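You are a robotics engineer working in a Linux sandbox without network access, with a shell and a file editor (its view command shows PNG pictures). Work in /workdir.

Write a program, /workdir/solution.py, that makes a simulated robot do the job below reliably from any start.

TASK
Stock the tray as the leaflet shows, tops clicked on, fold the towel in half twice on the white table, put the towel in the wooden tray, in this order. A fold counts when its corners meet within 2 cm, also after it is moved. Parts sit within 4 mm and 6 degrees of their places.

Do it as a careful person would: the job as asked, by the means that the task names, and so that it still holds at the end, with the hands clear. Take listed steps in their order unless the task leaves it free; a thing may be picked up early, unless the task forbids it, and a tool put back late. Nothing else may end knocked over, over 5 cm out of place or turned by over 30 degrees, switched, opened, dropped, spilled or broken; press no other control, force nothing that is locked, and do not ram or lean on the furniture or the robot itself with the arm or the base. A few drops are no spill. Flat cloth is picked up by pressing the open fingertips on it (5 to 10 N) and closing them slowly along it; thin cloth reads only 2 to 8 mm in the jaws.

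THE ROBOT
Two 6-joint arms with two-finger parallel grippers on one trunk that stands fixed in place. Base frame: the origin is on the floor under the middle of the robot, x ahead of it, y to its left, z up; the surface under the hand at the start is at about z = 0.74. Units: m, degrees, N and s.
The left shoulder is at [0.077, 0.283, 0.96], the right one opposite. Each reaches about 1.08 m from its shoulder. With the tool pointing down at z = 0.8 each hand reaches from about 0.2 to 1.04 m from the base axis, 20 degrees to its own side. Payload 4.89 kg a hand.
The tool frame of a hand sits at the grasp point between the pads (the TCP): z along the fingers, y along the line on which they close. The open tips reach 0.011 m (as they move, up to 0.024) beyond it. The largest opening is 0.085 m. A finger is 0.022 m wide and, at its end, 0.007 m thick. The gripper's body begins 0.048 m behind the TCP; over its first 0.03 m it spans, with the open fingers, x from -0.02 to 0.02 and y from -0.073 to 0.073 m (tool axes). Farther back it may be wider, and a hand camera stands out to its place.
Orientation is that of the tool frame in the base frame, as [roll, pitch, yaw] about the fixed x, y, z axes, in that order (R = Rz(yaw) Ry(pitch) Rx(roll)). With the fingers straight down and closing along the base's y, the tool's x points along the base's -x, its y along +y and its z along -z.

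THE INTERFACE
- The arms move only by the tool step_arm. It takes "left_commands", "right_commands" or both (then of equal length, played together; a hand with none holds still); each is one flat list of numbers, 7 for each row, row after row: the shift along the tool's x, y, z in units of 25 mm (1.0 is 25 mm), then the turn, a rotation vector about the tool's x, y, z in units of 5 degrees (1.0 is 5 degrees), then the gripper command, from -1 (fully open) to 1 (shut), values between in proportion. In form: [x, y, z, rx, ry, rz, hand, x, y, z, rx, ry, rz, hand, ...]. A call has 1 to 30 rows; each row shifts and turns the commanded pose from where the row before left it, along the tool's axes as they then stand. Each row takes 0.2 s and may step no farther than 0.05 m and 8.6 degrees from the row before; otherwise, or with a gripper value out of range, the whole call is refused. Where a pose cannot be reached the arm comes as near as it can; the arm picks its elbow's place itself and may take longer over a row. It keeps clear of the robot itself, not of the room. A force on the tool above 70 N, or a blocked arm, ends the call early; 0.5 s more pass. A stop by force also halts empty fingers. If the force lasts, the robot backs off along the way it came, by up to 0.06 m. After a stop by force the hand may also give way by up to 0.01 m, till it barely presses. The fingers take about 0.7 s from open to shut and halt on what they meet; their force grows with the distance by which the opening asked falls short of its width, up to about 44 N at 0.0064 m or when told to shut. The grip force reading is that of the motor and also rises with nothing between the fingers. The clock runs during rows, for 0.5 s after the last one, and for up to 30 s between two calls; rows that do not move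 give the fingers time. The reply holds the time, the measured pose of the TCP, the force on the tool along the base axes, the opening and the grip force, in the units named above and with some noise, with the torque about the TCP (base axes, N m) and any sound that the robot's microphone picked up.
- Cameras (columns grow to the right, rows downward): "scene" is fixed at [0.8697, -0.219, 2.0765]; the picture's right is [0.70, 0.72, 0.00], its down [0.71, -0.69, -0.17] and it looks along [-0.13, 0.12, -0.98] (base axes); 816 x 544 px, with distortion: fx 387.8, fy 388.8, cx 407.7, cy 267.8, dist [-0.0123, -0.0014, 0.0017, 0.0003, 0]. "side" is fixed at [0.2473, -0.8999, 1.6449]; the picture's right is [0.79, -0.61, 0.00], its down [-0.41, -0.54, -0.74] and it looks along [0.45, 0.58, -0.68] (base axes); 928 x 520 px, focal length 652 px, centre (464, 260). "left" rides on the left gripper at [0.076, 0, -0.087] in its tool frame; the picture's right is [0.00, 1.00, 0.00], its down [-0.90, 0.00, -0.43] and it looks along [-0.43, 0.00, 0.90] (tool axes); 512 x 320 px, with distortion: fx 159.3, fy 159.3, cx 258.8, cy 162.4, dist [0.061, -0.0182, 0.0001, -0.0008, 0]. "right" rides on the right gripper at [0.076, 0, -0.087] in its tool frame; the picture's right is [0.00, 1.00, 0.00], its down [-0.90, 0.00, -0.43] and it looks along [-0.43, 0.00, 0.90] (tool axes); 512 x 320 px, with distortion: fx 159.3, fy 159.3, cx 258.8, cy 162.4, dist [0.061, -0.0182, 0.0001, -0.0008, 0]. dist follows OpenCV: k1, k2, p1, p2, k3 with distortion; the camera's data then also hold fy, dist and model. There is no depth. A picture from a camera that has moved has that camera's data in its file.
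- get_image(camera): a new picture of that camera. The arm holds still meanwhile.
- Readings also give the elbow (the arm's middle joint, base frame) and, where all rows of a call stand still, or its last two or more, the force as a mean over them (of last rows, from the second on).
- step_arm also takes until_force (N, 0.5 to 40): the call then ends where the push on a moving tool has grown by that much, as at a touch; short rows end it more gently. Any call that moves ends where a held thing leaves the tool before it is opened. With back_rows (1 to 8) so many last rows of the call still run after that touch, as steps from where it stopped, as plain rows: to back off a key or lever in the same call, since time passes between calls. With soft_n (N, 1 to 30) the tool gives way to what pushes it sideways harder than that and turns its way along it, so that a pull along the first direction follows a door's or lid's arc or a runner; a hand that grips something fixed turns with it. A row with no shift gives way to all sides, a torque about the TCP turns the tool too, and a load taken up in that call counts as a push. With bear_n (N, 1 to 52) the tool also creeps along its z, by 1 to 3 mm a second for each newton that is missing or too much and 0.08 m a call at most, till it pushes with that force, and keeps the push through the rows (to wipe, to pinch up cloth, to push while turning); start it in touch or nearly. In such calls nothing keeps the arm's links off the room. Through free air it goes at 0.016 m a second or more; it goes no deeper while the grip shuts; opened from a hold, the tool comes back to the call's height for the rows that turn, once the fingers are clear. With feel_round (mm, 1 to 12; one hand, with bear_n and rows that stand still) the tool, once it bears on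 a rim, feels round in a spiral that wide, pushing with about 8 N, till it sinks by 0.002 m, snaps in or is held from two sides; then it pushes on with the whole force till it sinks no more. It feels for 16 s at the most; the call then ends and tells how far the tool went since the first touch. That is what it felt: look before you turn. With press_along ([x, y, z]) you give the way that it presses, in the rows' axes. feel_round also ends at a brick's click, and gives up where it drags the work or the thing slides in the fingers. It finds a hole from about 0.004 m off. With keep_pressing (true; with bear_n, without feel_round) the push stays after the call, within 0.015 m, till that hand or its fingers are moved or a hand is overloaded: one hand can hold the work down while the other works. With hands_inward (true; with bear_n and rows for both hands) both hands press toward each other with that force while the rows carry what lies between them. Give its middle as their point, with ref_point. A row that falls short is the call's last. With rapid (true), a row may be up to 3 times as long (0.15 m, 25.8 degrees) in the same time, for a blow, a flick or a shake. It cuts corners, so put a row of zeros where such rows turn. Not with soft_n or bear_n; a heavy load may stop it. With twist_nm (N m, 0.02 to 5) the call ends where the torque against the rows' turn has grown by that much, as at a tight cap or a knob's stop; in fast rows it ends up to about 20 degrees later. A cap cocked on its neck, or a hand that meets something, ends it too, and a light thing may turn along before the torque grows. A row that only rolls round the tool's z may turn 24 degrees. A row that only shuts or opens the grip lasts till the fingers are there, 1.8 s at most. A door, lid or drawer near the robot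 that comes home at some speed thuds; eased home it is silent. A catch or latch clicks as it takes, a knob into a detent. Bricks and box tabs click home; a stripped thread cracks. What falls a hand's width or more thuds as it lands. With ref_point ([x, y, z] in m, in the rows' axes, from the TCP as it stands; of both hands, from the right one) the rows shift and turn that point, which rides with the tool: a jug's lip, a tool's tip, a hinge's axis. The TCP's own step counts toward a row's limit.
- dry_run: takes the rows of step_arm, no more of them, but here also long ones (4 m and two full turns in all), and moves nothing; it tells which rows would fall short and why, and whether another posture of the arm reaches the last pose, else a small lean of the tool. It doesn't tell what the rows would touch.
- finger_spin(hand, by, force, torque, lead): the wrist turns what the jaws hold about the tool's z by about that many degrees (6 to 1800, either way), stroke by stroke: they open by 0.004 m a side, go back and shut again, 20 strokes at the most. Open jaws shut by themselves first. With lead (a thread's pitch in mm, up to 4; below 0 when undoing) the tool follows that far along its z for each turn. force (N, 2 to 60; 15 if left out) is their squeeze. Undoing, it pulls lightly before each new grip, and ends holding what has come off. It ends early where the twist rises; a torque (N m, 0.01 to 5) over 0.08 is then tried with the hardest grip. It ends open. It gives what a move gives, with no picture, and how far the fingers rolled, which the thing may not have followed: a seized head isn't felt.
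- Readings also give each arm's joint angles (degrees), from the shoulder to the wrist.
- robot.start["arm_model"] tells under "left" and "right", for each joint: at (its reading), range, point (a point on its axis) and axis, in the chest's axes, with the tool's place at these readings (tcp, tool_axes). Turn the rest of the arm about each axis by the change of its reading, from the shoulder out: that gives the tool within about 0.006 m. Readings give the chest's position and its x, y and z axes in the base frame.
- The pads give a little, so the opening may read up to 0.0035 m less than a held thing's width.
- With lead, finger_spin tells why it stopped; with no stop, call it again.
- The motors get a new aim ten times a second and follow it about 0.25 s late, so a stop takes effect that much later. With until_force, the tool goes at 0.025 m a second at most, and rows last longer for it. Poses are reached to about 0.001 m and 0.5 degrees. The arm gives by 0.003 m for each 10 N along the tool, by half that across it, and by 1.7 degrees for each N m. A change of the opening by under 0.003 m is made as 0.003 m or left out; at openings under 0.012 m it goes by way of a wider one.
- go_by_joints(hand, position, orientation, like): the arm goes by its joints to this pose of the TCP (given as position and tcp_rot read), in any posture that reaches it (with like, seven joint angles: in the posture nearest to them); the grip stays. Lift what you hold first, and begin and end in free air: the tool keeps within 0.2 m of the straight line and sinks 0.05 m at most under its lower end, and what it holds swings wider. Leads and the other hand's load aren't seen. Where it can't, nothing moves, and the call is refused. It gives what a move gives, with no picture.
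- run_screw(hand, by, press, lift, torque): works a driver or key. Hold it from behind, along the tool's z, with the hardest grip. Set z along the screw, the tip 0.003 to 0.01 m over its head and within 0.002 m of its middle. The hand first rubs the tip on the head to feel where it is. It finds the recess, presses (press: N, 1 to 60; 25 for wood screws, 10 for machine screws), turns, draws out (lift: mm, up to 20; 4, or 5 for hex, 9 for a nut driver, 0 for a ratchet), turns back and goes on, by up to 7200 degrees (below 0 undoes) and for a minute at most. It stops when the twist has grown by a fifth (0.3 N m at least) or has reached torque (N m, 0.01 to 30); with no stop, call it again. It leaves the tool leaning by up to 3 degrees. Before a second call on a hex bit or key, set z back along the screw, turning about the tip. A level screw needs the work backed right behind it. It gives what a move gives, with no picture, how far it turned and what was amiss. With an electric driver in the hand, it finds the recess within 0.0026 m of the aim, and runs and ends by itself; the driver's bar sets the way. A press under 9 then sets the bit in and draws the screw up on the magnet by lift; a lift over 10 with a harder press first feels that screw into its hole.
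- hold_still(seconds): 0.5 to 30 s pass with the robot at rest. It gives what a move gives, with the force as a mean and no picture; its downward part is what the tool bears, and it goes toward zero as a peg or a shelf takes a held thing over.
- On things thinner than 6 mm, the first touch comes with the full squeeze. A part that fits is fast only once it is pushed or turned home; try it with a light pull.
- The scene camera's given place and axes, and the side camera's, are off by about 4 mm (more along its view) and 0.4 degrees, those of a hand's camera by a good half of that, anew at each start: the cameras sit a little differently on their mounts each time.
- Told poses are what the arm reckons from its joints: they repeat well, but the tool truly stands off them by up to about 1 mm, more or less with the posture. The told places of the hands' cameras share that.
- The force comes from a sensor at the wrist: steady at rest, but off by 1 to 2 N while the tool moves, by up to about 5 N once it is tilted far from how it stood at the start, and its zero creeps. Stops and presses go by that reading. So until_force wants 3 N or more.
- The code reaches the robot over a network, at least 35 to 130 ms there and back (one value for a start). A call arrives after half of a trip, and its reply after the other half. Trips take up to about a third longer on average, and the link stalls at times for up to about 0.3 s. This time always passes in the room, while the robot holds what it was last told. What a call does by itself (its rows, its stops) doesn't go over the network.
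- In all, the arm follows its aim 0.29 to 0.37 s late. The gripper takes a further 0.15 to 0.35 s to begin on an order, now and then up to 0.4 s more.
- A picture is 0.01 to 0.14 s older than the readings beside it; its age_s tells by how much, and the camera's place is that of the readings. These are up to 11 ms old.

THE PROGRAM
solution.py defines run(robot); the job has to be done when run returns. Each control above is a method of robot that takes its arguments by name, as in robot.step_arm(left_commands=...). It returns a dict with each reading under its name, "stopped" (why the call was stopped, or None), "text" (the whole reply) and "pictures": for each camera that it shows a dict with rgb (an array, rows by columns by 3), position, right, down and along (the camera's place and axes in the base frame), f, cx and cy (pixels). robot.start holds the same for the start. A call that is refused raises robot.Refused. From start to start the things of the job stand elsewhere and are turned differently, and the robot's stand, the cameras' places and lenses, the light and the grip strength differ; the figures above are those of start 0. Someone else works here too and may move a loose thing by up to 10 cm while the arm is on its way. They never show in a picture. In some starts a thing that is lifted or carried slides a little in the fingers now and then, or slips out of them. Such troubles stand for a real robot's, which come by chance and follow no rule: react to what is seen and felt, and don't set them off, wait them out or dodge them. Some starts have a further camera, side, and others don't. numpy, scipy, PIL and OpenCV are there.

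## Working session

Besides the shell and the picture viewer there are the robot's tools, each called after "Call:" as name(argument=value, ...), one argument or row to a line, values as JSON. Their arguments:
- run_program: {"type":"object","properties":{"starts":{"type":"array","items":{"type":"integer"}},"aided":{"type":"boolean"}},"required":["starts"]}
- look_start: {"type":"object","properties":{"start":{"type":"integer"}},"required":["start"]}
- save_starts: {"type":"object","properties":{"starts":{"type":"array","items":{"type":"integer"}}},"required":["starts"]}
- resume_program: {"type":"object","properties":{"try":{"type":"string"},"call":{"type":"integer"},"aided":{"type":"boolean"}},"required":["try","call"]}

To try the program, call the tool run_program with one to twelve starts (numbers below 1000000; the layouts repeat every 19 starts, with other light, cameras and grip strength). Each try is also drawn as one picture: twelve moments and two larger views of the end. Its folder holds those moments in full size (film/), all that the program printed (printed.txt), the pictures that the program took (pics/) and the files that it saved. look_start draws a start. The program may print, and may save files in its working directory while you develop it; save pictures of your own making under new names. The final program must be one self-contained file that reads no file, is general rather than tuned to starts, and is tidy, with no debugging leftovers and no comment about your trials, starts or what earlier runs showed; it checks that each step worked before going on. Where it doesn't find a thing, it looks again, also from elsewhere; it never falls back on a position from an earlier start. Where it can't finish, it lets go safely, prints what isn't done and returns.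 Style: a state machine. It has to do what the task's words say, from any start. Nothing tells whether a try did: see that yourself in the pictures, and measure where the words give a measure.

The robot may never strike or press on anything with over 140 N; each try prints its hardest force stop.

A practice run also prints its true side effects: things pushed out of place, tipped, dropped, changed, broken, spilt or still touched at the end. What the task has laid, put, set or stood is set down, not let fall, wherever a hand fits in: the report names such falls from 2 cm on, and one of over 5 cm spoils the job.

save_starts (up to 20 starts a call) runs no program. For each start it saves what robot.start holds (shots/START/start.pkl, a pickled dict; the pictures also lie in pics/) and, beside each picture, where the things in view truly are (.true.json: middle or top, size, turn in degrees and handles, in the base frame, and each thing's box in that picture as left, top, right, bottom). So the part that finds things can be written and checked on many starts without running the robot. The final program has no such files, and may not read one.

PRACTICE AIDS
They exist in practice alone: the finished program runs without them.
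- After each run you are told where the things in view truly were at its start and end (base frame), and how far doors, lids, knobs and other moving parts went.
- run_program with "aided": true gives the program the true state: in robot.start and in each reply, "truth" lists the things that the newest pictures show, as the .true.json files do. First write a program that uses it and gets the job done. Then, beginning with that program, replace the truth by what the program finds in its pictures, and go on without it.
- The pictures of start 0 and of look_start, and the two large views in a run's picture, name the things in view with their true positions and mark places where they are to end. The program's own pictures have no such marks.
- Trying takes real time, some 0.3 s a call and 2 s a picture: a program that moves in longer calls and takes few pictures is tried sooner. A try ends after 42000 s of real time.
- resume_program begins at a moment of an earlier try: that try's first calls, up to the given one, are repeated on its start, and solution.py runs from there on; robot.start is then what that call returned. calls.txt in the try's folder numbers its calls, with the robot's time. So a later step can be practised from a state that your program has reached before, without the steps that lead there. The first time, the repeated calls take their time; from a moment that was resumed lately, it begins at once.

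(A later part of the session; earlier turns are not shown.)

```bash
cd /workdir && cat dev/src/h_stock.py; cat dev/hooks.py
```

```text
# ---------------------------------------------------------------- stocking the tray

RIM = {"pourer": 0.0105, "top": 0.009}        # how far above its seat a part meets the rim; 0.02 at the wells
STEPS = [("oil", 0), ("vinegar", 1), ("pourer", 0), ("pourer", 1), ("salt", 2), ("pepper", 3), ("top", 2), ("top", 3)]
SURVEY = {"left": [(-0.2, 0.46), (-0.02, 0.46), (0.13, 0.42), (0.13, 0.22), (-0.02, 0.2), (-0.2, 0.2), (-0.17, -0.08)],
          "right": [(-0.17, -0.5), (-0.15, -0.3), (-0.02, -0.08)]}


class Stocker(ClothWorker):
    """The states that stock the tray. Each state is a method that returns the next one."""

    def __init__(self, robot):
        super().__init__(robot)
        self.steps, self.part, self.hand, self.clicks = list(STEPS), None, "left", 0
        self.uncovered, self.rubbed = False, False

    def overview(self):
        self.rig.move({hand: [PARKED[hand]] for hand in HANDS}, openings=dict.fromkeys(HANDS, OPEN))
        for camera in ["scene", "scene"] + ["side"] * ("side" in self.rig.robot.start["pictures"]):
            view = self.view(camera)
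            clear, table = find_table(view)
            found = [find_block(view, table, TRAY, range(-30, 31, 3)), find_block(view, table, HOLDER, range(-90, 90, 10)),
                     find_leaflet(view, table)]
            if clear > 0.3 and min(score for score, _ in found) > 0.4:
                self.room = Room(table, *(place for _, place in found))
                return self.calibrate
        raise Trouble("the table, the tray, the holder or the leaflet is not to be seen")

    def calibrate(self):
        """Finds the tray exactly, and with it how each camera sits on its mount."""
        room, scene = self.room, self.view("scene")
        wells = (room.well(1, 0) + room.well(2, 0)) / 2
        rights = [self.safe("right", wells + offset, tool(yaw, pitch)) for offset, yaw, pitch in (
            ([-0.02, 0, 0.89], 0, 0), ([-0.05, 0, 0.88], 0, 35), ([-0.04, 0.02, 0.9], -80, 0), ([-0.04, -0.02, 0.9], 80, 0))]
        views = {hand: [] for hand in HANDS}
        for k, offset in enumerate(SURVEY["left"]):
            goals = {"left": self.safe("left", at(room.table + offset, 0.96)), "right": rights[k] if k < 4 else PARKED["right"]}
            self.travel(OPEN, **goals)
            for hand in HANDS[:2 if k < 4 else 1]:
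                views[hand].append(self.view(hand))
        first, shifts = views["right"][0], square(0.03, 0.0015)
        room.tray[:2] += shifts[first.agreement(tray_outline(room.tray, first), shifts).argmax(), :2]
        x, share = fit_outline(views["right"], tray_outline, np.r_[room.tray, np.zeros(6)], np.r_[0.01, 0.01, 2, MOUNT_SPREAD],
                               (7, 5, 3, 2, 2), mounted=True)
        if share < 0.6:
            raise Trouble("the tray's wells are not clearly seen")
        room.table, room.tray, self.mount["right"] = room.table + x[:2] - room.tray[:2], x[:3], x[3:]
        shifts = np.arange(-0.035, 0.035, 0.001)[:, None] * AHEAD
        room.table = room.table + shifts[sum(view.agreement(table_outline(room.table), shifts) for view in views["left"]).argmax(), :2]
        x, _ = fit_outline(views["left"], lambda x, view: joined(table_outline(x), tray_outline(room.tray, view)),
                           np.r_[room.table, np.zeros(6)], np.r_[0.01, 0.01, MOUNT_SPREAD], (6, 4, 2.5, 2), mounted=True)
        room.table, self.mount["left"] = x[:2], x[2:]
        self.mount["scene"], _ = fit_outline([scene], lambda x, view: joined(table_outline(room.table), tray_outline(room.tray, view)),
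                                             np.zeros(6), 2 * MOUNT_SPREAD, (7, 5, 3, 2), mounted=True)
        room.holder, room.leaflet = find_block(scene, room.table, HOLDER, range(-90, 90, 5))[1], find_leaflet(scene, room.table)[1]
        return self.inventory(views["left"] + views["right"][:1])

    def survey(self):
        """Looks over the whole table anew."""
        room, views = self.room, {hand: [] for hand in HANDS}
        for k in range(len(SURVEY["left"])):
            goals = {hand: self.safe(hand, at(room.table + offsets[k], 0.96)) for hand, offsets in SURVEY.items() if k < len(offsets)}
            self.travel(OPEN, **{**PARKED, **goals})
            for hand in goals:
                views[hand].append(self.view(hand))
        room.tray, room.done = follow_tray(views["right"], room.tray), STEPS[:len(STEPS) - len(self.steps)]
        for view, step in product(views["left"] + views["right"], room.done):
            view.hide(room.seated(step).slices() + [0, 0, 0, 0.004])
        return self.inventory(views["left"] + views["right"])

    def inventory(self, views):
        """Lists the towel and the parts that are still to be stocked; a doubtful one gets a close look."""
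        room = self.room
        chart = Chart(room.table - TABLE / 2, room.table + TABLE / 2, 0.002)
        free = room.fixed_gap(chart.points(TABLE_Z + 0.01).reshape(-1, 3)).reshape(chart.xy.shape[:2]) > 0.002
        cloth = towel_mask(chart, views, TABLE_Z + 0.02)
        depth = cv2.distanceTransform(np.uint8(cloth), cv2.DIST_L2, 3)[::8, ::8] * chart.step
        tops = TABLE_Z + np.minimum(0.035 + depth[depth > 0], 0.07)
        room.towel, room.loose, spare = np.c_[chart.xy[::8, ::8][depth > 0], np.full(len(tops), 0.012), tops], [], {}
        for name in KINDS:
            wanted, allowed = sum(step[0] == name for step in self.steps), free.copy()
            for part in room.loose:
                allowed &= ~chart.near(part.middle(), 0.033 if name != "pourer" else 0.027)
            found = candidates(name, chart, views, allowed, room.ground, name in self.fallen) if wanted else []
            room.loose, spare[name] = room.loose + found[:wanted], found[wanted:wanted + 3]
        doubtful = [part for part in room.loose if part.score < part.kind.sure + 0.08]
        while doubtful:
            part = doubtful.pop(0)
            hand = "left" if part.foot[1] > room.table[1] - 0.1 else "right"
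            if not self.examine(hand, part, self.rig.pose(hand)[1]):
                room.loose.remove(part)
                room.loose += spare[part.name][:1]
                doubtful += spare[part.name][:1]
                del spare[part.name][:1]
        return self.choose if len(room.loose) == len(self.steps) or self.uncovered else self.uncover

    def choose(self):
        """Decides which part comes next, and how it is got."""
        if not self.steps:
            return self.stocked
        room, name = self.room, self.steps[0][0]
        found = sorted((part for part in room.loose if part.name == name), key=lambda part: part.foot[1])
        bare = [part for part in found if part.lying and name != "pourer" or post_gap(at(part.middle(), TABLE_Z)[None], room.towel) > 0.012]
        for self.part in bare:
            if self.part.foot[1] < room.table[1] + 0.3 and room.final_grasp(self.part):
                return self.pick
            for self.hand in HANDS:
                if room.plain_grasp(self.hand, self.part, tool()):
                    return self.fetch
        if bare:
            return self.make_room
        if found or name in self.fallen:
            return self.uncover
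        self.fallen.add(name)
        raise Trouble(f"no {name} is to be seen")

    def make_room(self):
        """Sets aside the neighbour of a part that can't be taken."""
        for part in sorted(self.room.loose, key=lambda part: apart(part.middle(), self.part.middle()))[1:]:
            for self.hand in HANDS:
                if apart(part.middle(), self.part.middle()) < 0.16 and self.room.plain_grasp(self.hand, part, tool()):
                    self.part = part
                    return self.fetch
        return self.drag

    def drag(self):
        """Draws a part that lies too near a wall into the open, under shut fingertips."""
        rig, room, part = self.rig, self.room, self.part
        middle, top = part.middle(), part.posts()[:, 3].max()
        way = max(0.03 * circle(16), key=lambda way: min(room.fixed_gap(middle[None] + way)[0], post_gap(middle[None] + way, room.posts(part))[0]))
        for hand, pitch, yaw in product(HANDS[::-1], (0, 20), sorted(range(-150, 151, 30), key=abs)):
            pose = pinching(middle, top, yaw, pitch, 0.0)
            goal = pose[0] + way, pose[1]
            if not (part.upright and part.name != "top") and room.clearance(hand, [pose, goal], hand_spheres(0.0), target=part) > 0.002:
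                self.travel(0.0, **{hand: raised(pose, 0.03)})
                self.lower(hand, pose)
                rig.press(hand, 3, 1.6)
                rig.shift(hand, way, pace=0.1, bear_n=3, press_along=(-pose[1][2]).tolist())
                rig.shift(hand, 0.05 * UP)
                return self.survey
        raise Trouble(f"there is no room to take the {part.name}")

    def uncover(self):
        """Moves the towel to the freest place, for it may hide a part or lie against one."""
        self.uncovered = True
        room, hand = self.room, self.pinch_up()
        spots = Chart(room.table + [-0.24, -0.04], room.table + [0.14, 0.48], 0.02).points(TABLE_Z + 0.012).reshape(-1, 3)
        spots = spots[[bool(posture(hand, leaning(hand, at(spot, 1.33)))) for spot in spots]]
        self.lay_heap(hand, spots[room.free_gap(spots).argmax()])
        return self.survey

    def seize(self, hand, plan):
        """Looks at the chosen part once more and takes it by the grasp that plan gives. Returns whether there was one."""
        part = self.part
        grasp = plan(part)
        if not self.examine(hand, part, grasp.pose[1], 0.06):
            raise Trouble(f"the {part.name} is not where it was")
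        grasp = plan(part)
        if grasp:
            self.take(hand, part, grasp)
        return grasp is not None

    def fetch(self):
        """Takes a part that the right hand can't fit from where it is."""
        hand, like = self.hand, tool(azimuth(self.hand, self.part.foot))
        if not self.seize(hand, lambda part: self.room.plain_grasp(hand, part, like)):
            return self.choose
        return self.hand_over if self.part.upright or self.part.lying else self.turn_over

    def passing(self, giver):
        """The giver's pose in which its top faces the other hand, and that hand's orientation."""
        held, taker, spheres = self.held[giver], OTHER[giver], hand_spheres(0.064)
        tilt = turn(LEFT, -np.degrees(np.arctan2(held.axes[0, 2], held.axes[2, 2])))
        for ahead, z, y, yaw, pitch, roll, sign in product((0.1, 0.05, -0.02), (1.02, 1.08, 1.14), (0.0, 0.1, -0.1), (65, 75, 55), (70, 50),
                                                           range(0, 360, 45), (1, -1)):
            axes, point = tool(-yaw * SIDE[giver], pitch) @ turn(UP, roll), at([max(self.spot(ahead)[0], 0.52), y], z)
            pose, R = (point - axes @ tilt @ held.foot, axes @ tilt), axes @ turn([1, sign, 0], 180)
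            if self.room.clearance(giver, [pose], spheres, 22) > 0.02 \
                    and self.room.clearance(taker, [(point - back * R[:, 2], R) for back in (0.02, 0.1)], spheres, 22) > 0.02:
                return pose, R
        raise Trouble("there is no room to pass the top on")

    def turn_over(self):
        """Passes a top that lay on its head to the other hand, which takes it the right way up."""
        rig, giver, taker = self.rig, self.hand, OTHER[self.hand]
        pose, R = self.passing(giver)
        part = self.held[giver].moved(ORIGIN, pose)
        width, tips = part.kind.width, part.kind.tips
        there, ready = ((part.point(tips) - (tip_reach(width) + back) * R[:, 2], R) for back in (0.0, 0.08))
        self.travel(width + 0.022, **{taker: ready})
        self.follow({giver: self.way(giver, pose)}, {})
        if rig.go(taker, there, pace=0.15, until_force=6, rest=1):
            rig.go(taker, ready)
            raise Trouble("the top could not be passed on")
        self.shut_on(taker, part, Grasp(pinching(part.foot, TABLE_Z + tips, azimuth(taker, part.foot), 0, width), width, width + 0.022))
        self.let_go(giver)
        rig.go(taker, ready, pace=0.4)
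        self.travel(**{giver: PARKED[giver]})
        self.hand = taker
        return self.hand_over

    def hand_over(self):
        self.set_down(self.hand)
        return self.choose

    def set_down(self, hand):
        """Sets the held part down in a free place, turned as the right hand needs it."""
        room, (p, R) = self.room, self.taken[hand].pose
        part = self.held[hand].moved(ORIGIN, (p, R))
        spots = Chart(room.table + [-0.24, -0.12], room.table + [-0.02, 0.2], 0.02).points(TABLE_Z + 0.012).reshape(-1, 3)
        for spot in spots[np.argsort(0.1 * spots[:, 1] + 0.05 * spots[:, 0] - np.minimum(room.free_gap(spots), 0.08))][:40]:
            for T in (turn(UP, a) for a in sorted(range(-165, 181, 15), key=abs)):
                pose = at(spot, TABLE_Z) + T @ (p - room.ground(part.middle())), T @ R
                there = part.moved((p, R), pose)
                if room.clearance(hand, [raised(pose, 0.012), raised(pose, 0.12)], hand_spheres(part.kind.width + 0.016)) > 0.012 \
                        and (there.upright or abs(bearing(there.axes[:, 2])) < 80) and room.final_grasp(there):
                    self.travel(**{hand: raised(pose, 0.02)})
                    self.lower(hand, pose)
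                    if not self.has(hand):
                        raise Trouble(f"the {part.name} slipped from the jaws")
                    self.let_go(hand)
                    room.loose.append(there)
                    return
        raise Trouble("no free place to set a part down")

    def pick(self):
        return self.fit if self.seize("right", self.room.final_grasp) else self.choose

    def seat(self):
        """Where the foot of the next part belongs."""
        return self.room.seated(self.steps[0]).foot

    def fit(self):
        """Puts the held part in its well or on its bearer."""
        rig, held, name = self.rig, self.held["right"], self.steps[0][0]
        pitch, rim = np.degrees(np.arctan2(-held.axes[0, 2], -held.axes[2, 2])), RIM.get(name, 0.02)
        R = tool(self.room.tray[2] + (0 if abs(pitch) > 25 else 90), pitch)
        self.travel(right=(self.seat() - R @ held.foot + (rim + 0.02) * UP, R))
        self.clicks = rig.clicks
        for _ in range(3):
            pose = self.seat() - R @ held.foot, R
            rig.go("right", raised(pose, rim + 0.009), pace=0.2, rest=1)
            early = self.lower("right", pose)
            if abs(pitch) < 25 or early < 0.004 or abs(early - rim) < 0.0025 or not self.has("right"):
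                break
            held.foot[2] += (early - rim) / np.cos(np.radians(pitch))       # it has slid along the fingers and met the rim
            rig.shift("right", 0.012 * UP)
        self.rubbed = name != "pourer" and early > 0.6 * rim and self.has("right")
        if self.rubbed:
            rig.press("right", 8, 1.0, feel_round=4)
        for force in {"pourer": (20, 35, 48), "top": (20,)}.get(name, ()):
            if rig.clicks == self.clicks and self.has("right"):
                rig.press("right", force, 2.4)
                rig.settle(["right"], 1)
        down = -0.012 < rig.pose("right")[0][2] - pose[0][2] < {"pourer": 0.006, "top": 0.003}.get(name, 0.011)
        if not self.has("right") or not down and rig.clicks == self.clicks:
            rig.go("right", raised(pose, rim + 0.02), pace=0.3)
            raise Trouble(f"the {name} did not go into its place")
        self.let_go("right")
        return self.check

    def check(self):
        """A cruet or shaker has to be seen in its well; a top or pourer has to have clicked."""
        part = self.room.seated(self.steps[0])
        self.room.done = STEPS[:len(STEPS) - len(self.steps) + 1]
        if not ((self.rig.clicks > self.clicks or self.press_home(part)) if part.name in SEAT else self.in_well(part)):
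            self.fallen.add(part.name)
            raise Trouble(f"the {part.name} is not fast in its place")
        self.steps.pop(0)
        return self.survey if self.rubbed else self.choose

    def in_well(self, part):
        self.travel(0.06, right=self.room.lookout("right", part.point(part.kind.telling), tool(90), 0.06))
        view = self.view("right")
        view, sure = (view.tinted(TINTS[part.name]), 0.15) if part.name in TINTS else (view, 0.35)
        return best_pose([view], part.name, [(part.foot, part.axes)], square(0.004, 0.001)).score > sure

    def press_home(self, part):
        """Presses on a top, or on a pourer's collar, with the fingertips. Returns whether it clicks."""
        rig, (opening, height) = self.rig, (0.0095, 0.021) if part.name == "pourer" else (0.0, TOP.height)
        pose = part.point(height + tip_reach(opening)), tool(self.room.tray[2] + 90)
        rig.shift("right", 0.02 * UP)
        rig.go("right", raised(pose, 0.05), opening=opening, rest=3)
        rig.go("right", raised(pose, 0.014), pace=0.2)
        if -0.004 < self.lower("right", pose) < (0.012 if part.name == "pourer" else 0.006):
            for force in (30, 42, 52):
                if rig.clicks == self.clicks:
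                    rig.press("right", force, 2.4)
        rig.shift("right", 0.05 * UP)
        return rig.clicks > self.clicks

    def recover(self):
        """Frees the hands before the table is looked over again. A part that was lost over its place is sought there first."""
        following = self.survey
        self.rig.settle(HANDS)
        for hand in HANDS:
            if self.has(hand):
                self.set_down(hand)
            elif self.held[hand]:
                part, self.held[hand] = self.held[hand].moved(ORIGIN, self.rig.pose(hand)), None
                self.fallen.add(part.name)
                if apart(part.foot, self.seat()) < 0.015:
                    self.clicks, following = self.rig.clicks, self.check
        return following


# ======== development hooks
import time as _time, pickle as _pickle, functools as _ft, os as _os, traceback as _tb
_LOG = open('log.txt', 'w'); _T0 = _time.time(); _J = []; _N = [0]; _LIMIT = [4200]
def log(*a):
    print(f'[{_time.time()-_T0:.0f}|{_J[0].rig.reply["time"] if _J else 0:.0f}|c{_N[0]}]', *a, file=_LOG, flush=True)
def _mm(v): return np.round(np.array(v) * 1000, 1).tolist()
class _Robot:
    def __init__(s, r): s.r = r; s.start = r.start; s.truth = r.start.get('truth'); s.n = 0
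    def __getattr__(s, k):
        f = getattr(s.r, k)
        def g(**kw):
            if _time.time() - _T0 > _LIMIT[0]: raise TimeoutError('dev time limit')
            r = f(**kw); _N[0] += 1
            if k == 'get_image':
                s.truth = r.get('truth'); s.n += 1
                return r
            extra = [l[:170] for l in r['text'].split('\n') if not l.startswith(('left_', 'right_', 'chest', 'time')) and 'joints allow' not in l and 'as was asked' not in l]
            opts = {a: b for a, b in kw.items() if 'commands' not in a and a != 'press_along'}
            hs = [h for h in HANDS if h + '_commands' in kw] or HANDS
            log('   ', k, len(kw.get(hs[0] + '_commands', [])) // 7, opts or '', *[f"{h[0].upper()} {_mm(r[h+'_position'])} F{r[h+'_contact_force']} w{r[h+'_width']*1000:.1f}" for h in hs], extra or '')
            return r
        return g
    Refused = property(lambda s: s.r.Refused)
def _wrap(cls, name, after=None):
    f = getattr(cls, name)
    @_ft.wraps(f)
    def g(self, *a, **k):
        if after is None: log('STATE', name, getattr(self, 'steps', [])[:1])
        try: r = f(self, *a, **k)
        except Trouble as t:
            log('TROUBLE in', name, t); raise
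        if after: after(self, r, *a, **k)
        return r
    setattr(cls, name, g)
_TN = {'oil': 'oil cruet', 'vinegar': 'vinegar cruet', 'salt': 'salt shaker', 'pepper': 'pepper shaker', 'top': 'shaker top', 'pourer': 'pourer'}
def _err(self, part):
    T = [t for t in (self.rig.robot.truth or []) if t['name'] == _TN[part.name] and 'centre' in t]
    if not T: return ''
    c = part.point(part.kind.shape.height / 2); t = min(T, key=lambda t: np.linalg.norm(c - t['centre']))
    return f"err {_mm(c - t['centre'])} tilt {t['tilt']}"
def _save_view(self, v, camera):
    k = self.rig.robot.n
    st = dict(v.__dict__); st['rgb'] = v.rgb.astype(np.uint8); st['free'] = v.free > 0; del st['slopes']
    st.update(camera=camera, poses={h: self.rig.pose(h) for h in HANDS}, widths={h: self.rig.width(h) for h in HANDS}, truth=self.rig.robot.truth)
    _os.makedirs('views', exist_ok=True); _pickle.dump(st, open(f'views/{k:03d}.pkl', 'wb')); log('    view', k, camera)
_wrap(Worker, 'view', _save_view)
_wrap(Worker, 'examine', lambda s, r, hand, part, *a, **k: log('  examine', hand, part.name, r, _mm(part.foot), f'dir {bearing(part.axes[:,2]):.0f} score {part.score:.2f}', _err(s, part)))
_wrap(Worker, 'lower', lambda s, r, *a, **k: log('  lower', _mm(r)))
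_wrap(Stocker, 'inventory', lambda s, r, views: log('  inventory', [(p.name, _mm(p.foot[:2]), round(float(p.score), 2)) for p in s.room.loose], 'tray', np.round(s.room.tray, 4), 'table', np.round(s.room.table, 4), {k: _mm(m) for k, m in s.mount.items()}))
def _towel():
    for t in _J[0].rig.robot.truth or []:
        if t['name'] == 'towel' and 'own_corners' in t: return np.array(t['own_corners'])
def _i(v): return np.round(np.array(v) * 1000).astype(int).tolist()
def _near(p):
    c = _towel()
    if c is None: return ''
    k = np.linalg.norm(c - p, axis=1).argmin(); return f'c{k} err {_i(p - c[k])}'
_wrap(Cloth, 'corner', lambda s, r, o: log('  corner', o, _i(r.point), r.pattern, 'flaw', r.flaw, _near(r.point)))
_wrap(Cloth, 'uppermost', lambda s, r, o, n, p: log('  uppermost', o, _i(r.point), _i(r.pattern), 'flaw', r.flaw, _near(r.point)))
_wrap(Cloth, 'stacked', lambda s, r, o: log('  stacked', o, _i(r.point), _i(r.pattern), 'flaw', r.flaw, _near(r.point)))
_wrap(Cloth, 'flattened', lambda s, r, o, n, p: log('  flattened', o, _i(r), 'near', _i(n), _near(r)))
_wrap(Cloth, 'beyond', lambda s, r, *a: log('  beyond', _i(r)))
_wrap(ClothWorker, 'stretch', lambda s, r, most: log('  stretch', _i(r)))
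_wrap(ClothWorker, 'pinch', lambda s, r, hand, p, *a: log('  pinch', hand, r, _i(p), _mm(s.rig.width(hand))))
_wrap(ClothWorker, 'scoop', lambda s, r, l: log('  scoop', r, [_mm(s.rig.width(h)) for h in HANDS]))
_le = lowest_end
def lowest_end(views, top):
    r = _le(views, top)
    if len(views) > 1: log('  lowest_end', r[0] is not None and (_i(r[0]), _i(top[2] - r[0][2]), _near(r[0])), _i(r[1]))
    return r
def _truth(self, *a):
    if not self.rig.robot.start.get('truth') and not _os.environ.get('PICS'): return
    for cam in ('scene', 'side'):
        if cam in self.rig.robot.start['pictures']:
            self.view(cam); c = _towel()
            if c is not None: break
    if c is None: return log('  TRUE none')
    hs = []
    for h in HANDS:
        if self.holds(h):
            d = c - self.tip(h); k = np.linalg.norm(d, axis=1).argmin(); hs.append(f'{h[0].upper()}:c{k}{_i(d[k] @ self.rig.pose(h)[1])}')
    log('  TRUE', str(_i(c - self.spot(0))).replace(' ', ''), *hs)
_TOWEL = 'hang take_tip lay_diagonal take_flap spread leave_flat take_edge lay_out fold_over turn_round stow finish uncover'.split()
for _n in STATES:
    if _n in _TOWEL: _wrap(Job, _n, _truth)
    _wrap(Job, _n)
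def _dump(job, name):
    room = dict(job.room.__dict__); room['loose'] = [p.__dict__ for p in room['loose']]; 
    rest = {k: v for k, v in job.__dict__.items() if k in ('fallen', 'grips', 'lines', 'holder', 'rounds', 'turns', 'folds', 'points', 'stack', 'neat')}
    cs = {k: {h: c.__dict__ for h, c in getattr(job, k).items()} for k in ('corners', 'under')}
    _pickle.dump(dict(room=room, mount=job.mount, steps=job.steps, opening=job.rig.opening, rest=rest, cs=cs), open(name, 'wb'))
def _load(job, name):
    d = _pickle.load(open(name, 'rb')); job.room = Room(None, None, None, None); job.room.__dict__.update(d['room'])
    job.room.loose = [Part(**p) for p in job.room.loose]
    job.mount, job.steps, job.rig.opening = d['mount'], d['steps'], d['opening']
    job.__dict__.update(d.get('rest', {}))
    for k, v in d.get('cs', {}).items(): setattr(job, k, {h: Corner(**c) for h, c in v.items()})
def _dumping(name):
    f = getattr(Job, name)
    @_ft.wraps(f)
    def g(self):
        _dump(self, f'state_{_N[0]}.pkl'); return f(self)
    setattr(Job, name, g)
for _n in 'choose survey gather hang lay_diagonal spread take_edge lay_out check_fold turn_round stow'.split(): _dumping(_n)
def run(robot):
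    job = Job(_Robot(robot)); _J.append(job)
    try: job.run()
    except Exception:
        log(_tb.format_exc()); print(_tb.format_exc()[-300:])
def _resume(robot, file, state, patience=1, prep=None):
    global PATIENCE
    PATIENCE = patience
    job = Job(_Robot(robot)); _J.append(job); _load(job, '/workdir/runs/' + file)
    job.rig.opening = {h: job.rig.width(h) if job.rig.width(h) > 0.012 else 0.0 for h in HANDS}
    if prep: prep(job)
    job.overview = getattr(job, state)
    try: job.run()
    except Exception:
        log(_tb.format_exc()); print(_tb.format_exc()[-300:])
def _auto(robot, cases, patience=1, prep=None):
    """cases: (run, call, state); picks the one whose time fits"""
    def when(run, call): return float(open(f'/workdir/runs/{run}/calls.txt').read().split('\n')[call - 1].split()[1])
    run, call, state = min(cases, key=lambda c: abs(when(*c[:2]) - robot.start['time']))
    _resume(robot, f'{run}/state_{call}.pkl', state, patience, prep)
```

```bash
cd /workdir && cat dev/src/b_vision.py dev/src/c_parts.py
```

```text
# ---------------------------------------------------------------- pictures

def sample(image, pixels):
    """Bilinear samples of an image at pixels (..., 2); zero outside."""
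    flat = np.reshape(pixels, (-1, 2)).astype(np.float32)
    values = cv2.remap(image, np.resize(flat, (len(flat) // 512 + 1, 512, 2)), None, cv2.INTER_LINEAR)
    return values.reshape(-1, *image.shape[2:])[:len(flat)].reshape(np.shape(pixels)[:-1] + image.shape[2:])


def slopes(rgb):
    smooth = cv2.GaussianBlur(np.float32(rgb @ [0.3, 0.4, 0.3]), (0, 0), 0.6)
    return np.dstack([cv2.Sobel(smooth, cv2.CV_32F, *d, scale=1 / 8) for d in ((1, 0), (0, 1))])


def table_white(rgb):
    """The colour of the lit table: that of the picture's bright, nearly grey pixels."""
    pixels = rgb[::3, ::3].reshape(-1, 3)
    grey = pixels[np.ptp(pixels, axis=1) <= 0.22 * pixels.max(axis=1)]
    level = grey.min(axis=1)
    return np.median(grey[level >= np.percentile(level, 75)], axis=0) + 1 if len(grey) else np.full(3, 200.0)


def tints(colours):
    """How much each colour, given as a share of the table's white, looks like each material."""
    r, g, b = np.moveaxis(colours, -1, 0)
    top = colours.max(axis=-1) + 0.03
    hue = (g - b) / (np.maximum(r - b, 0) + 0.02)
    return {"wood": ramp((r - b) / top, 0.2, 0.35) * ramp(hue, 0.2, 0.33) * ramp(hue, 0.95, 0.8),
            "towel": ramp((r - g) / top, 0.08, 0.18) * ramp(hue, 0.36, 0.24),
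            "oil": ramp((g - b) / top, 0.15, 0.35) * ramp(hue, 0.8, 1.0),
            "vinegar": ramp((r - g) / top, 0.2, 0.35) * ramp(hue, 0.25, 0.1),
            "black": ramp(top, 0.5, 0.3) * ramp(np.ptp(colours, axis=-1), 0.17, 0.09)}


class View:
    """A picture with its camera. mount: the camera's shift (m) and turn (rad) from where it is told to be."""

    def __init__(self, picture, mount):
        self.rgb = picture["rgb"].astype(np.float32)
        self.told = np.array(picture["position"]), np.array([picture[k] for k in ("right", "down", "along")])
        self.focal = np.array([picture["f"], picture.get("fy", picture["f"])])
        self.middle = np.array([picture["cx"], picture["cy"]])
        self.dist = np.zeros(5) if picture.get("dist") is None else np.array(picture["dist"], float)
        self.free = np.ones(self.rgb.shape[:2], np.float32)
        self.slopes, self.white = slopes(self.rgb), table_white(self.rgb)
        self.remount(mount)

    def remount(self, mount):
        position, axes = self.told
        self.position = position + mount[:3] @ axes
        self.axes = Rotation.from_rotvec(mount[3:]).as_matrix() @ axes

    def project(self, points):
        c = (points - self.position) @ self.axes.T
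        x, y = (np.clip(c[..., k] / np.maximum(c[..., 2], 1e-3), -2, 2) for k in (0, 1))
        k1, k2, p1, p2, k3 = self.dist
        r2 = np.minimum(x * x + y * y, 4.0)
        bulge = 1 + r2 * (k1 + r2 * (k2 + r2 * k3))
        bent = x * bulge + 2 * p1 * x * y + p2 * (r2 + 2 * x * x), y * bulge + 2 * p2 * x * y + p1 * (r2 + 2 * y * y)
        return np.stack(bent, -1) * self.focal + self.middle

    def rays(self, pixels):
        flat = (np.reshape(pixels, (-1, 1, 2)) - self.middle) / self.focal
        xy = cv2.undistortPoints(flat, np.eye(3), self.dist)[:, 0]
        return unit(np.c_[xy, np.ones(len(xy))] @ self.axes).reshape(*np.shape(pixels)[:-1], 3)

    def tinted(self, tint):
        """The view with no edges but those of what has this tint."""
        view = copy.copy(self)
        view.slopes = slopes(np.dstack([100 - 100 * tints(self.rgb / self.white)[tint]] * 3))
        return view

    def sees(self, points):
        return sample(self.free, self.project(points)) > 0.9

    def hide(self, spheres):
        """Marks what these spheres cover as unseen."""
        for *centre, radius in spheres:
            sight = centre - self.position
            if sight @ self.axes[2] > radius:
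                rim = centre + radius * circle(14) @ frame(sight).T
                cv2.fillConvexPoly(self.free, np.round(self.project(rim)).astype(np.int32), 0.0)

    def normals(self, points, tangents):
        pixels = self.project(points)
        return pixels, unit(self.project(points + 1e-4 * tangents) - pixels)[..., ::-1] * [1, -1]

    def agreement(self, outline, shifts):
        """How well an outline, moved by each shift, runs along the picture's edges (up to 1).

        An outline is its points, its tangents and the side on which it is lighter (zeros if that is not known)."""
        points, tangents, lighter = outline
        pixels, n = self.normals(points, tangents)
        sign = np.sign(((self.project(points + 1e-4 * lighter) - pixels) * n).sum(1)) * lighter.any(axis=1)
        pixels = self.project(points + shifts[:, None])
        free, g = sample(self.free, pixels), sample(self.slopes, pixels)
        across, along = g[..., 0] * n[:, 0] + g[..., 1] * n[:, 1], g[..., 0] * n[:, 1] - g[..., 1] * n[:, 0]
        power = across ** 2 + along ** 2
        score = np.where(sign, sign * across / (np.sqrt(power) + 6), 0.6 * (across ** 2 - along ** 2) / (power + 6))
        weight = np.where(sign, 2 / max(np.count_nonzero(sign), 12), 1 / max(np.sum(sign == 0), 30))
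        return (score * free) @ weight / np.maximum(free @ weight, 0.7 * weight.sum() + 1e-9)

    def nearest_edges(self, pixels, normals, reach):
        """Where, along each normal, the clearest edge lies, and how far it is to be trusted."""
        steps = np.arange(-reach - 1, reach + 1.01, 0.5)
        line = pixels[:, None] + normals[:, None] * steps[:, None]
        values = sample(self.rgb, line)
        values = (values[:, :-2] + 2 * values[:, 1:-1] + values[:, 2:]) / 4
        slope, offsets = np.linalg.norm(values[:, 2:] - values[:, :-2], axis=-1), steps[2:-2]
        k = np.clip(np.argmax(slope * np.exp(-0.5 * (offsets / reach) ** 2), axis=1), 1, len(offsets) - 2)
        a, b, c = (slope[np.arange(len(k)), k + j] for j in (-1, 0, 1))
        peak = offsets[k] + 0.5 * np.clip(0.5 * (c - a) / np.maximum(2 * b - a - c, 1e-3), -1, 1)
        return pixels + normals * peak[:, None], b / (b + 15) * (sample(self.free, line).min(axis=1) > 0.99)


def fit_outline(views, outline, start, spread, reaches=(4, 2.5, 2), mounted=False):
    """Fits parameters so that outline(parameters, view) lies on edges; returns them and the share that does.

    With mounted, the last six parameters are the mount of the views' camera."""
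    def placed(x, view):
        if mounted:
            view.remount(x[-6:])
        return outline(x, view)

    def misses(u):
        return np.concatenate([t * ((v.project(placed(start + u * spread, v)[0]) - q) * n).sum(1) for v, n, q, t in marks] + [0.3 * u])

    u = np.zeros(len(start))
    for reach in reaches:
        marks = []
        for view in views:
            pixels, normals = view.normals(*placed(start + u * spread, view)[:2])
            marks.append((view, normals, *view.nearest_edges(pixels, normals, reach)))
        u = least_squares(misses, u, loss="cauchy", f_scale=0.15 * reach, max_nfev=8).x
    trust = np.concatenate([mark[3] for mark in marks])
    return start + u * spread, trust[np.abs(misses(u)[:len(trust)]) < 0.6 * trust].sum() / (trust.sum() + 1)


def mean_under(image, mask):
    return cv2.filter2D(np.float32(image), -1, np.float32(mask / mask.sum()))


class Chart:
    """A level grid over a part of the room; rows run along x, columns along y."""

    def __init__(self, low, high, step):
        self.low, self.step = np.array(low[:2], float), step
        self.xy = np.stack(np.meshgrid(*[np.arange(a, b, step) for a, b in zip(self.low, high)], indexing="ij"), -1)

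    def points(self, z):
        return np.dstack([self.xy, np.full(self.xy.shape[:2], z)])

    def draw(self, view, z):
        """The view's colours, as shares of white, as they would lie at height z, and where it sees them."""
        pixels = view.project(self.points(z))
        return sample(view.rgb, pixels) / view.white, sample(view.free, pixels)

    def read(self, image, points):
        return sample(np.float32(image), (np.asarray(points)[..., 1::-1] - self.low[::-1]) / self.step)

    def kernel(self, reach):
        a = np.arange(-round(reach / self.step), round(reach / self.step) + 1) * self.step
        return np.stack(np.meshgrid(a, a, indexing="ij"), -1)

    def disc(self, radius):
        return np.uint8(np.linalg.norm(self.kernel(radius), axis=-1) <= radius)

    def around(self, image, outer, inner=-1.0):
        """The mean of the image over a disc or ring about each cell."""
        r = np.linalg.norm(self.kernel(outer), axis=-1)
        return mean_under(image, (r <= outer) & (r > inner))

    def near(self, point, radius):
        return np.linalg.norm(self.xy - point[:2], axis=-1) < radius

    def route(self, toll, start, goal):
        """The smoothed points of the way between two points on which the least toll is paid."""
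        xy, toll = self.xy.reshape(-1, 2), toll.ravel()
        tree = cKDTree(xy)
        i, j = tree.query_pairs(2.3 * self.step, output_type="ndarray").T
        graph = coo_matrix((np.linalg.norm(xy[i] - xy[j], axis=1) * (toll[i] + toll[j]), (i, j)), (len(xy), len(xy)))
        cells, last = [tree.query(start[:2])[1]], tree.query(goal[:2])[1]
        onward = csgraph.dijkstra(graph, directed=False, indices=last, return_predecessors=True)[1]
        while cells[-1] != last:
            cells.append(onward[cells[-1]])
        return np.vstack([start[:2], gaussian_filter1d(xy[cells], 1.2, axis=0, mode="nearest"), goal[:2]])

    def peaks(self, score, count=1, gap=0.0):
        score, found = score.copy(), []
        for _ in range(count):
            k = np.unravel_index(score.argmax(), score.shape)
            found.append((score[k], self.xy[k]))
            score[self.near(self.xy[k], gap)] = -np.inf
        return found


# ---------------------------------------------------------------- the table and what stands fast on it

def rectangle(size, count):
    """Points along a rectangle about the origin, their tangents and the outward normals."""
    normals = np.repeat([heading(a) for a in (0, 90, 180, 270)], count, axis=0)
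    tangents = np.cross(UP, normals)
    return (normals + tangents * np.tile(np.linspace(-0.92, 0.92, count), 4)[:, None]) * np.r_[size / 2, 0], tangents, normals


def joined(*outlines):
    return tuple(np.vstack(column) for column in zip(*outlines))


def table_outline(centre):
    """The table's edges, but for the one at the wall."""
    points, tangents, normals = rectangle(TABLE, 50)
    return points[50:] + at(centre, TABLE_Z), tangents[50:], -normals[50:]


def tray_outline(tray, view):
    """The silhouette of a tray at x, y, yaw and the rims of its wells."""
    R, out = turn(UP, tray[2]), circle(24)
    points, tangents, normals = rectangle(TRAY, 20)
    points[:, 2] = np.where((((view.told[0] - at(tray, 0)) @ R - points) * normals).sum(1) > 0, TABLE_Z, TRAY_TOP)
    rims = [(well + 0.0217 * out + TRAY_TOP * UP, np.cross(UP, out), out) for well in WELLS]
    points, tangents, normals = (column @ R.T for column in joined((points, tangents, normals), *rims))
    return points + at(tray, 0), tangents, normals


def follow_tray(views, tray):
    """Where the tray is, which was last seen at this x, y and yaw."""
    shifts = square(0.05, 0.002)
    scores = {yaw: sum(view.agreement(tray_outline(tray + [0, 0, yaw], view), shifts) for view in views) for yaw in range(-6, 7, 2)}
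    yaw = max(scores, key=lambda a: scores[a].max())
    found, share = fit_outline(views, tray_outline, tray + np.r_[shifts[scores[yaw].argmax(), :2], yaw], np.array([0.01, 0.01, 2]))
    return found if share > 0.5 and (apart(found, tray) > 0.002 or abs(found[2] - tray[2]) > 0.8) else tray


def find_table(view):
    shifts = Chart((0.45, -0.4), (1.2, 0.3), 0.005).points(0).reshape(-1, 3)
    scores = np.concatenate([view.agreement(table_outline((0, 0)), part) for part in np.array_split(shifts, 10)])
    return scores.max(), shifts[scores.argmax(), :2]


def find_block(view, table, size, yaws):
    """How clearly a wooden block of this size is seen on the table, and its x, y and yaw."""
    chart = Chart(table - TABLE / 2, table + TABLE / 2, 0.004)
    colours, seen = chart.draw(view, 0.758)
    wood, found = tints(colours)["wood"] * seen, []
    for yaw in yaws:
        edge = (np.abs(chart.kernel(0.75 * max(size) + 0.02) @ turn(UP, yaw)[:2, :2]) - size / 2).max(axis=-1)
        score, xy = chart.peaks(mean_under(wood, (edge < 0) & (edge > -0.02)) - mean_under(wood, (edge > 0.004) & (edge < 0.02)))[0]
        found.append((score, np.r_[xy, yaw]))
    return max(found, key=lambda f: f[0])


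def find_leaflet(view, table):
    """How clearly the leaflet is seen, and its x, y and yaw, from the three brown trays drawn on it."""
    colours = view.rgb / view.white
    brown = np.float32(tints(colours)["wood"] * ramp(colours.mean(2), 0.6, 0.45))
    shifts = Chart(table + [-0.05, -0.5], table + [0.3, 0.35], 0.006).points(0).reshape(-1, 1, 3)
    drawings = np.array([[0.72, 0.29, 0.2, 0.15], [0.13, -0.64, 0.28, 0.17], [-0.6, -0.57, 0.25, 0.34]])

    def level(yaw, size):
        u, v = (drawings[:, :2] + size * circle(10)[:, None, :2] * drawings[:, 2:]).reshape(-1, 2).T
        face = np.c_[-0.0215 + 0.0735 * v, 0.21 * u, 0.8725 + 0.1325 * v]
        return sample(brown, view.project(face @ turn(UP, yaw).T + shifts)).mean(1)

    scores = {yaw: level(yaw, 0.75) - level(yaw, 1.4) for yaw in range(-30, 31, 3)}
    yaw = max(scores, key=lambda a: scores[a].max())
    return scores[yaw].max(), np.r_[shifts[scores[yaw].argmax(), 0, :2], yaw]


# ---------------------------------------------------------------- the parts

DARK, PLAIN, SHINY = range(3)


class Shape:
    """A turned part, in mm. profile: rows of height, radius and the look from there on.
    marks: circles on it, as x, y, height, radius and 1 if they are darker inside, -1 if lighter, else 0.
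    shade: the height below which its outline is unclear while it stands."""

    def __init__(self, profile, marks=(), shade=0):
        self.z, self.r = np.array(profile, float).T[:2] / 1000
        self.looks, self.height, self.shade = [row[2] for row in profile], self.z[-1], shade / 1000
        rims = [(0, 0, z, r, look == DARK, False) for z, r, look in profile]
        rows = []
        for x, y, z, r, sign, mark in rims + [(*m, True) for m in marks]:
            out = circle(int(4 + r) * (1 + mark))
            rows.append(np.c_[(out * r + [x, y, z]) / 1000, np.cross(UP, out), out * sign, np.full(len(out), mark)])
        self.circles = np.vstack(rows)

    def flanks(self, eye):
        """The silhouette lines seen from eye, and the streaks of light between them on metal."""
        rows = []
        for z0, z1, r0, r1, look in zip(self.z, self.z[1:], self.r, self.r[1:], self.looks):
            if z1 - z0 < 0.003:
                continue
            count, slope = int((z1 - z0) / 0.004) + 1, (r1 - r0) / (z1 - z0)
            z = z0 + (z1 - z0) * (np.arange(count) + 0.5) / count
            r = r0 + slope * (z - z0)
            cosine = (r - slope * (z - eye[2])) / (np.hypot(*eye[:2]) + 1e-9)
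            for share in (-1, -0.45, -0.15, 0.15, 0.45, 1) if look == SHINY else (-1, 1):
                a = np.arctan2(eye[1], eye[0]) + share * np.arccos(np.clip(cosine, -1, 1))
                out = np.c_[np.cos(a), np.sin(a), 0 * a]
                row = np.c_[out[:, :2] * r[:, None], z, out * slope + UP, out * (look == DARK), np.full(count, abs(share) < 1)]
                rows.append(row[np.abs(cosine) < 1])
        return rows

    def outline(self, foot, axes, view):
        """The silhouette and the marks that the part shows to this view."""
        eye = (view.position - foot) @ axes
        rows = np.vstack([self.circles] + self.flanks(eye))
        rows = rows[rows[:, 2] >= self.shade * (axes[2, 2] > 0.9)]
        steps = np.arange(-0.081, 0.082, 0.002)
        way = rows[:, None, :3] + unit(eye - rows[:, :3])[:, None] * steps[:, None]
        inside = np.hypot(way[..., 0], way[..., 1]) < np.interp(way[..., 2], self.z, self.r, 0, 0) - 0.0003
        rows = rows[~(inside & ((steps > 0) | (rows[:, 9:] == 0))).any(axis=1)]
        return foot + rows[:, :3] @ axes.T, rows[:, 3:6] @ axes.T, rows[:, 6:9] @ axes.T


@dataclass
class Kind:
    shape: Shape
    count: int
    telling: float      # the height on it of what shows best from above
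    tips: float         # the height of the fingertips when it is taken standing
    width: float        # what the jaws then read
    sure: float         # the agreement from which on it counts as seen


CRUET = Shape([(0, 20, DARK), (31, 20, PLAIN), (54, 20, DARK), (63, 19.7, DARK), (73, 18, DARK), (85, 10.5, DARK), (102, 10.5, DARK)],
              [(0, 0, 102, 7.2, 1)], shade=54)
SALT = Shape([(0, 20, PLAIN), (51, 20, PLAIN), (51.1, 16.8, PLAIN), (60, 16.8, PLAIN)], [(0, 0, 60, 13.6, 1), (0, 0, 60, 17, -1)])
PEPPER = Shape([(0, 20, DARK), (25, 20, DARK), (51, 20, DARK), (51.1, 16.8, DARK), (60, 16.8, DARK)], shade=25)
TOP = Shape([(0, 21, PLAIN), (12, 21, PLAIN), (17, 15.5, PLAIN)], [(x, y, 17, 1.5, 1) for x, y, _ in 8.2 * circle(6)] + [(0, 0, 0, 17.4, 0)])
POURER = Shape([(0, 6.8, DARK), (12, 7, DARK), (12.1, 11.5, SHINY), (21, 11, PLAIN), (21.1, 4, SHINY), (52, 2.2, PLAIN)],
               [(0, 0, 12, 7, 1)])
KINDS = {"oil": Kind(CRUET, 1, 0.068, 0.044, 0.04, 0.4), "vinegar": Kind(CRUET, 1, 0.068, 0.044, 0.04, 0.4),
         "pepper": Kind(PEPPER, 1, 0.048, 0.03, 0.04, 0.35), "top": Kind(TOP, 2, 0.015, 0.003, 0.042, 0.35),
         "salt": Kind(SALT, 1, 0.06, 0.03, 0.04, 0.26), "pourer": Kind(POURER, 2, 0.006, 0.002, 0.022, 0.42)}
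TINTS = {"oil": "oil", "vinegar": "vinegar", "pepper": "black", "pourer": "black"}


@dataclass(eq=False)
class Part:
    name: str
    foot: np.ndarray
    axes: np.ndarray
    score: float = 0.0

    @property
    def kind(self):
        return KINDS[self.name]

    @property
    def upright(self):
        return self.axes[2, 2] > 0.9

    @property
    def lying(self):
        return abs(self.axes[2, 2]) < 0.5

    def point(self, along):
        return self.foot + along * self.axes[:, 2]

    def middle(self):
        return self.point(0.016 if self.name == "pourer" else self.kind.shape.height / 2)

    def moved(self, pose, to):
        """The part as it is once the hand that holds it has gone from one pose to another."""
        R = to[1] @ pose[1].T
        return Part(self.name, to[0] + R @ (self.foot - pose[0]), R @ self.axes)

    def slices(self):
        shape = self.kind.shape
        z = np.union1d(shape.z, np.arange(0, shape.height, 0.012))
        return np.c_[self.foot + z[:, None] * self.axes[:, 2], np.interp(z, shape.z, shape.r)]

    def posts(self):
        """Upright cylinders (x, y, radius, top) that hold the part."""
        x, y, z, r = self.slices().T
        return np.c_[x, y, r, z + r * np.hypot(*self.axes[:2, 2])]

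    def spheres(self):
        """Small spheres on the part's skin."""
        rim = circle(6) @ self.axes.T
        return np.vstack([np.c_[s[:3] + max(s[3] - 0.004, 0) * rim, np.full(6, 0.004)] for s in self.slices()])


def resting(name, ground, fallen=False, step=10):
    """The poses (foot, axes) in which such a part may rest over a point of the ground; fallen: also on its side or head."""
    def lying(lean, height, along, step):
        turns = [turn(UP, yaw) @ turn(LEFT, lean) for yaw in range(0, 360, step)]
        return [(ground + height * UP - along * axes[:, 2], axes) for axes in turns]

    if name == "pourer":
        return lying(94, 0.0117, 0.006, step)
    if name == "top":
        return [(ground, turn(UP, yaw)) for yaw in range(0, 60, 10)] + [(ground + TOP.height * UP, turn(LEFT, 180))] * fallen
    return [(ground, np.eye(3))] + lying(90, 0.02, KINDS[name].shape.height / 2, 4) * fallen


def best_pose(views, name, poses, shifts):
    """The part in the best of these poses, each tried at all shifts."""
    shape = KINDS[name].shape
    scores = np.array([np.mean([view.agreement(shape.outline(*pose, view), shifts) for view in views], 0) for pose in poses])
    i, k = np.unravel_index(scores.argmax(), scores.shape)
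    return Part(name, poses[i][0] + shifts[k], poses[i][1], scores[i, k])


def fit_part(views, name, poses, reach):
    """The part that fits the views best within reach of these poses, slid and turned on the level."""
    if name in TINTS and name != "pourer" and len(poses) > 1:
        plain, views = views, [view.tinted(TINTS[name]) for view in views]
        part = best_pose(views, name, poses, square(reach, 0.002))
        if part.upright:
            return fit_part(plain, name, [(part.foot, part.axes)], 0.006)
        poses, reach = [(part.foot, part.axes)] * 2, 0.002
    part = best_pose(views, name, poses, square(reach, 0.0012))
    for reach, spread in ((0.0016, 7), (0.0006, 2.5)):
        pivot = part.point(0.007) if name == "pourer" else part.middle()
        turns = [turn(UP, a) for a in (np.linspace(-spread, spread, 5) if len(poses) > 1 else [0])]
        part = best_pose(views, name, [(pivot + T @ (part.foot - pivot), T @ part.axes) for T in turns], square(reach, reach / 3))
    return part


def likeness(name, chart, view, lying=False):
    """For each cell, how much it looks as if such a part were there, and whether the view sees it."""
    colours, seen = chart.draw(view, TABLE_Z + (0.012 if name == "pourer" else 0.02 if lying else KINDS[name].telling))
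    if name == "salt" and lying:
        score = 2 * chart.around(ramp(np.linalg.norm(slopes(colours * 200), axis=-1), 2, 8), 0.033)
        score *= ramp(chart.around(ramp(np.ptp(colours, axis=2), 0.2, 0.1) * ramp(colours.min(axis=2), 0.3, 0.5), 0.036), 0.75, 0.95)
    elif name in ("salt", "top"):
        gy, gx = np.moveaxis(slopes(colours * 200), -1, 0)
        x, y = np.moveaxis(chart.kernel(0.024), -1, 0)
        band, a = (np.hypot(x, y) > 0.011) & (np.hypot(x, y) < (0.02 if name == "salt" else 0.023)), 2 * np.arctan2(y, x)
        score = sum(cv2.filter2D(np.float32(d / (gx ** 2 + gy ** 2 + 4)), -1, np.float32(k * band / band.sum()))
                    for d, k in ((gx ** 2 - gy ** 2, np.cos(a)), (2 * gx * gy, np.sin(a))))
        score *= chart.around(ramp(colours.min(axis=2), 0.3, 0.5), 0.016)
    else:
        tint = tints(colours)[TINTS[name]]
        radius = 0.0055 if name == "pourer" else 0.015
        score = chart.around(tint, radius) - chart.around(tint, radius + 0.016, radius + 0.007)
    return score, ramp(chart.around(seen, 0.025), 0.8, 1)


def blend(chart, views, measure):
    """The mean of measure(view) -> (values, seen) over the views, the steep ones counting most."""
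    total, weights = 0, 0.1
    for view in views:
        values, seen = measure(view)
        slant = np.linalg.norm(chart.xy - view.position[:2], axis=-1) / (view.position[2] - TABLE_Z)
        weight = seen * np.exp(-(slant / 0.9) ** 2)
        total, weights = total + weight * values, weights + weight
    return total / weights


def candidates(name, chart, views, allowed, ground, fallen):
    """The likeliest places of such a part, each fitted to the two views that see it most steeply."""
    found = []
    for lying in {False, fallen and name not in ("pourer", "top")}:
        likely = blend(chart, views, lambda view: likeness(name, chart, view, lying))
        for level, xy in chart.peaks(np.where(allowed, likely, -1), KINDS[name].count + 3, 0.03):
            seeing = sorted((v for v in views if v.sees(at(xy, 0.77) + 0.02 * circle(6)).all()), key=lambda v: apart(v.position, xy))
            if seeing and level > 0.15:
                reach = 0.004 if name == "pourer" else 0.034 if lying else 0.012
                part = fit_part(seeing[:2], name, resting(name, ground(xy), lying or fallen and name == "top", 20), reach)
                found.append((part.score + 0.6 * min(level, 0.3 if fallen else 1), part))
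    best = []
    for _, part in sorted(found, key=lambda f: -f[0]):
        if chart.read(allowed, part.middle()) > 0 and all(apart(part.middle(), other.middle()) > 0.015 for other in best):
            best.append(part)
    return best


def towel_mask(chart, views, z):
    """Where the checked cloth lies."""
    def checks(view):
        colours, seen = chart.draw(view, z)
        red = np.uint8(tints(colours)["towel"] > 0.5)
        return cv2.morphologyEx(red, cv2.MORPH_CLOSE, chart.disc(0.025)), ramp(chart.around(seen, 0.015), 0.8, 1)

    mask = cv2.morphologyEx(np.uint8(blend(chart, views, checks) > 0.45), cv2.MORPH_OPEN, chart.disc(0.008))
    count, labels, stats, _ = cv2.connectedComponentsWithStats(mask)
    return labels == 1 + stats[1:, cv2.CC_STAT_AREA].argmax() if count > 1 else mask > 0
```

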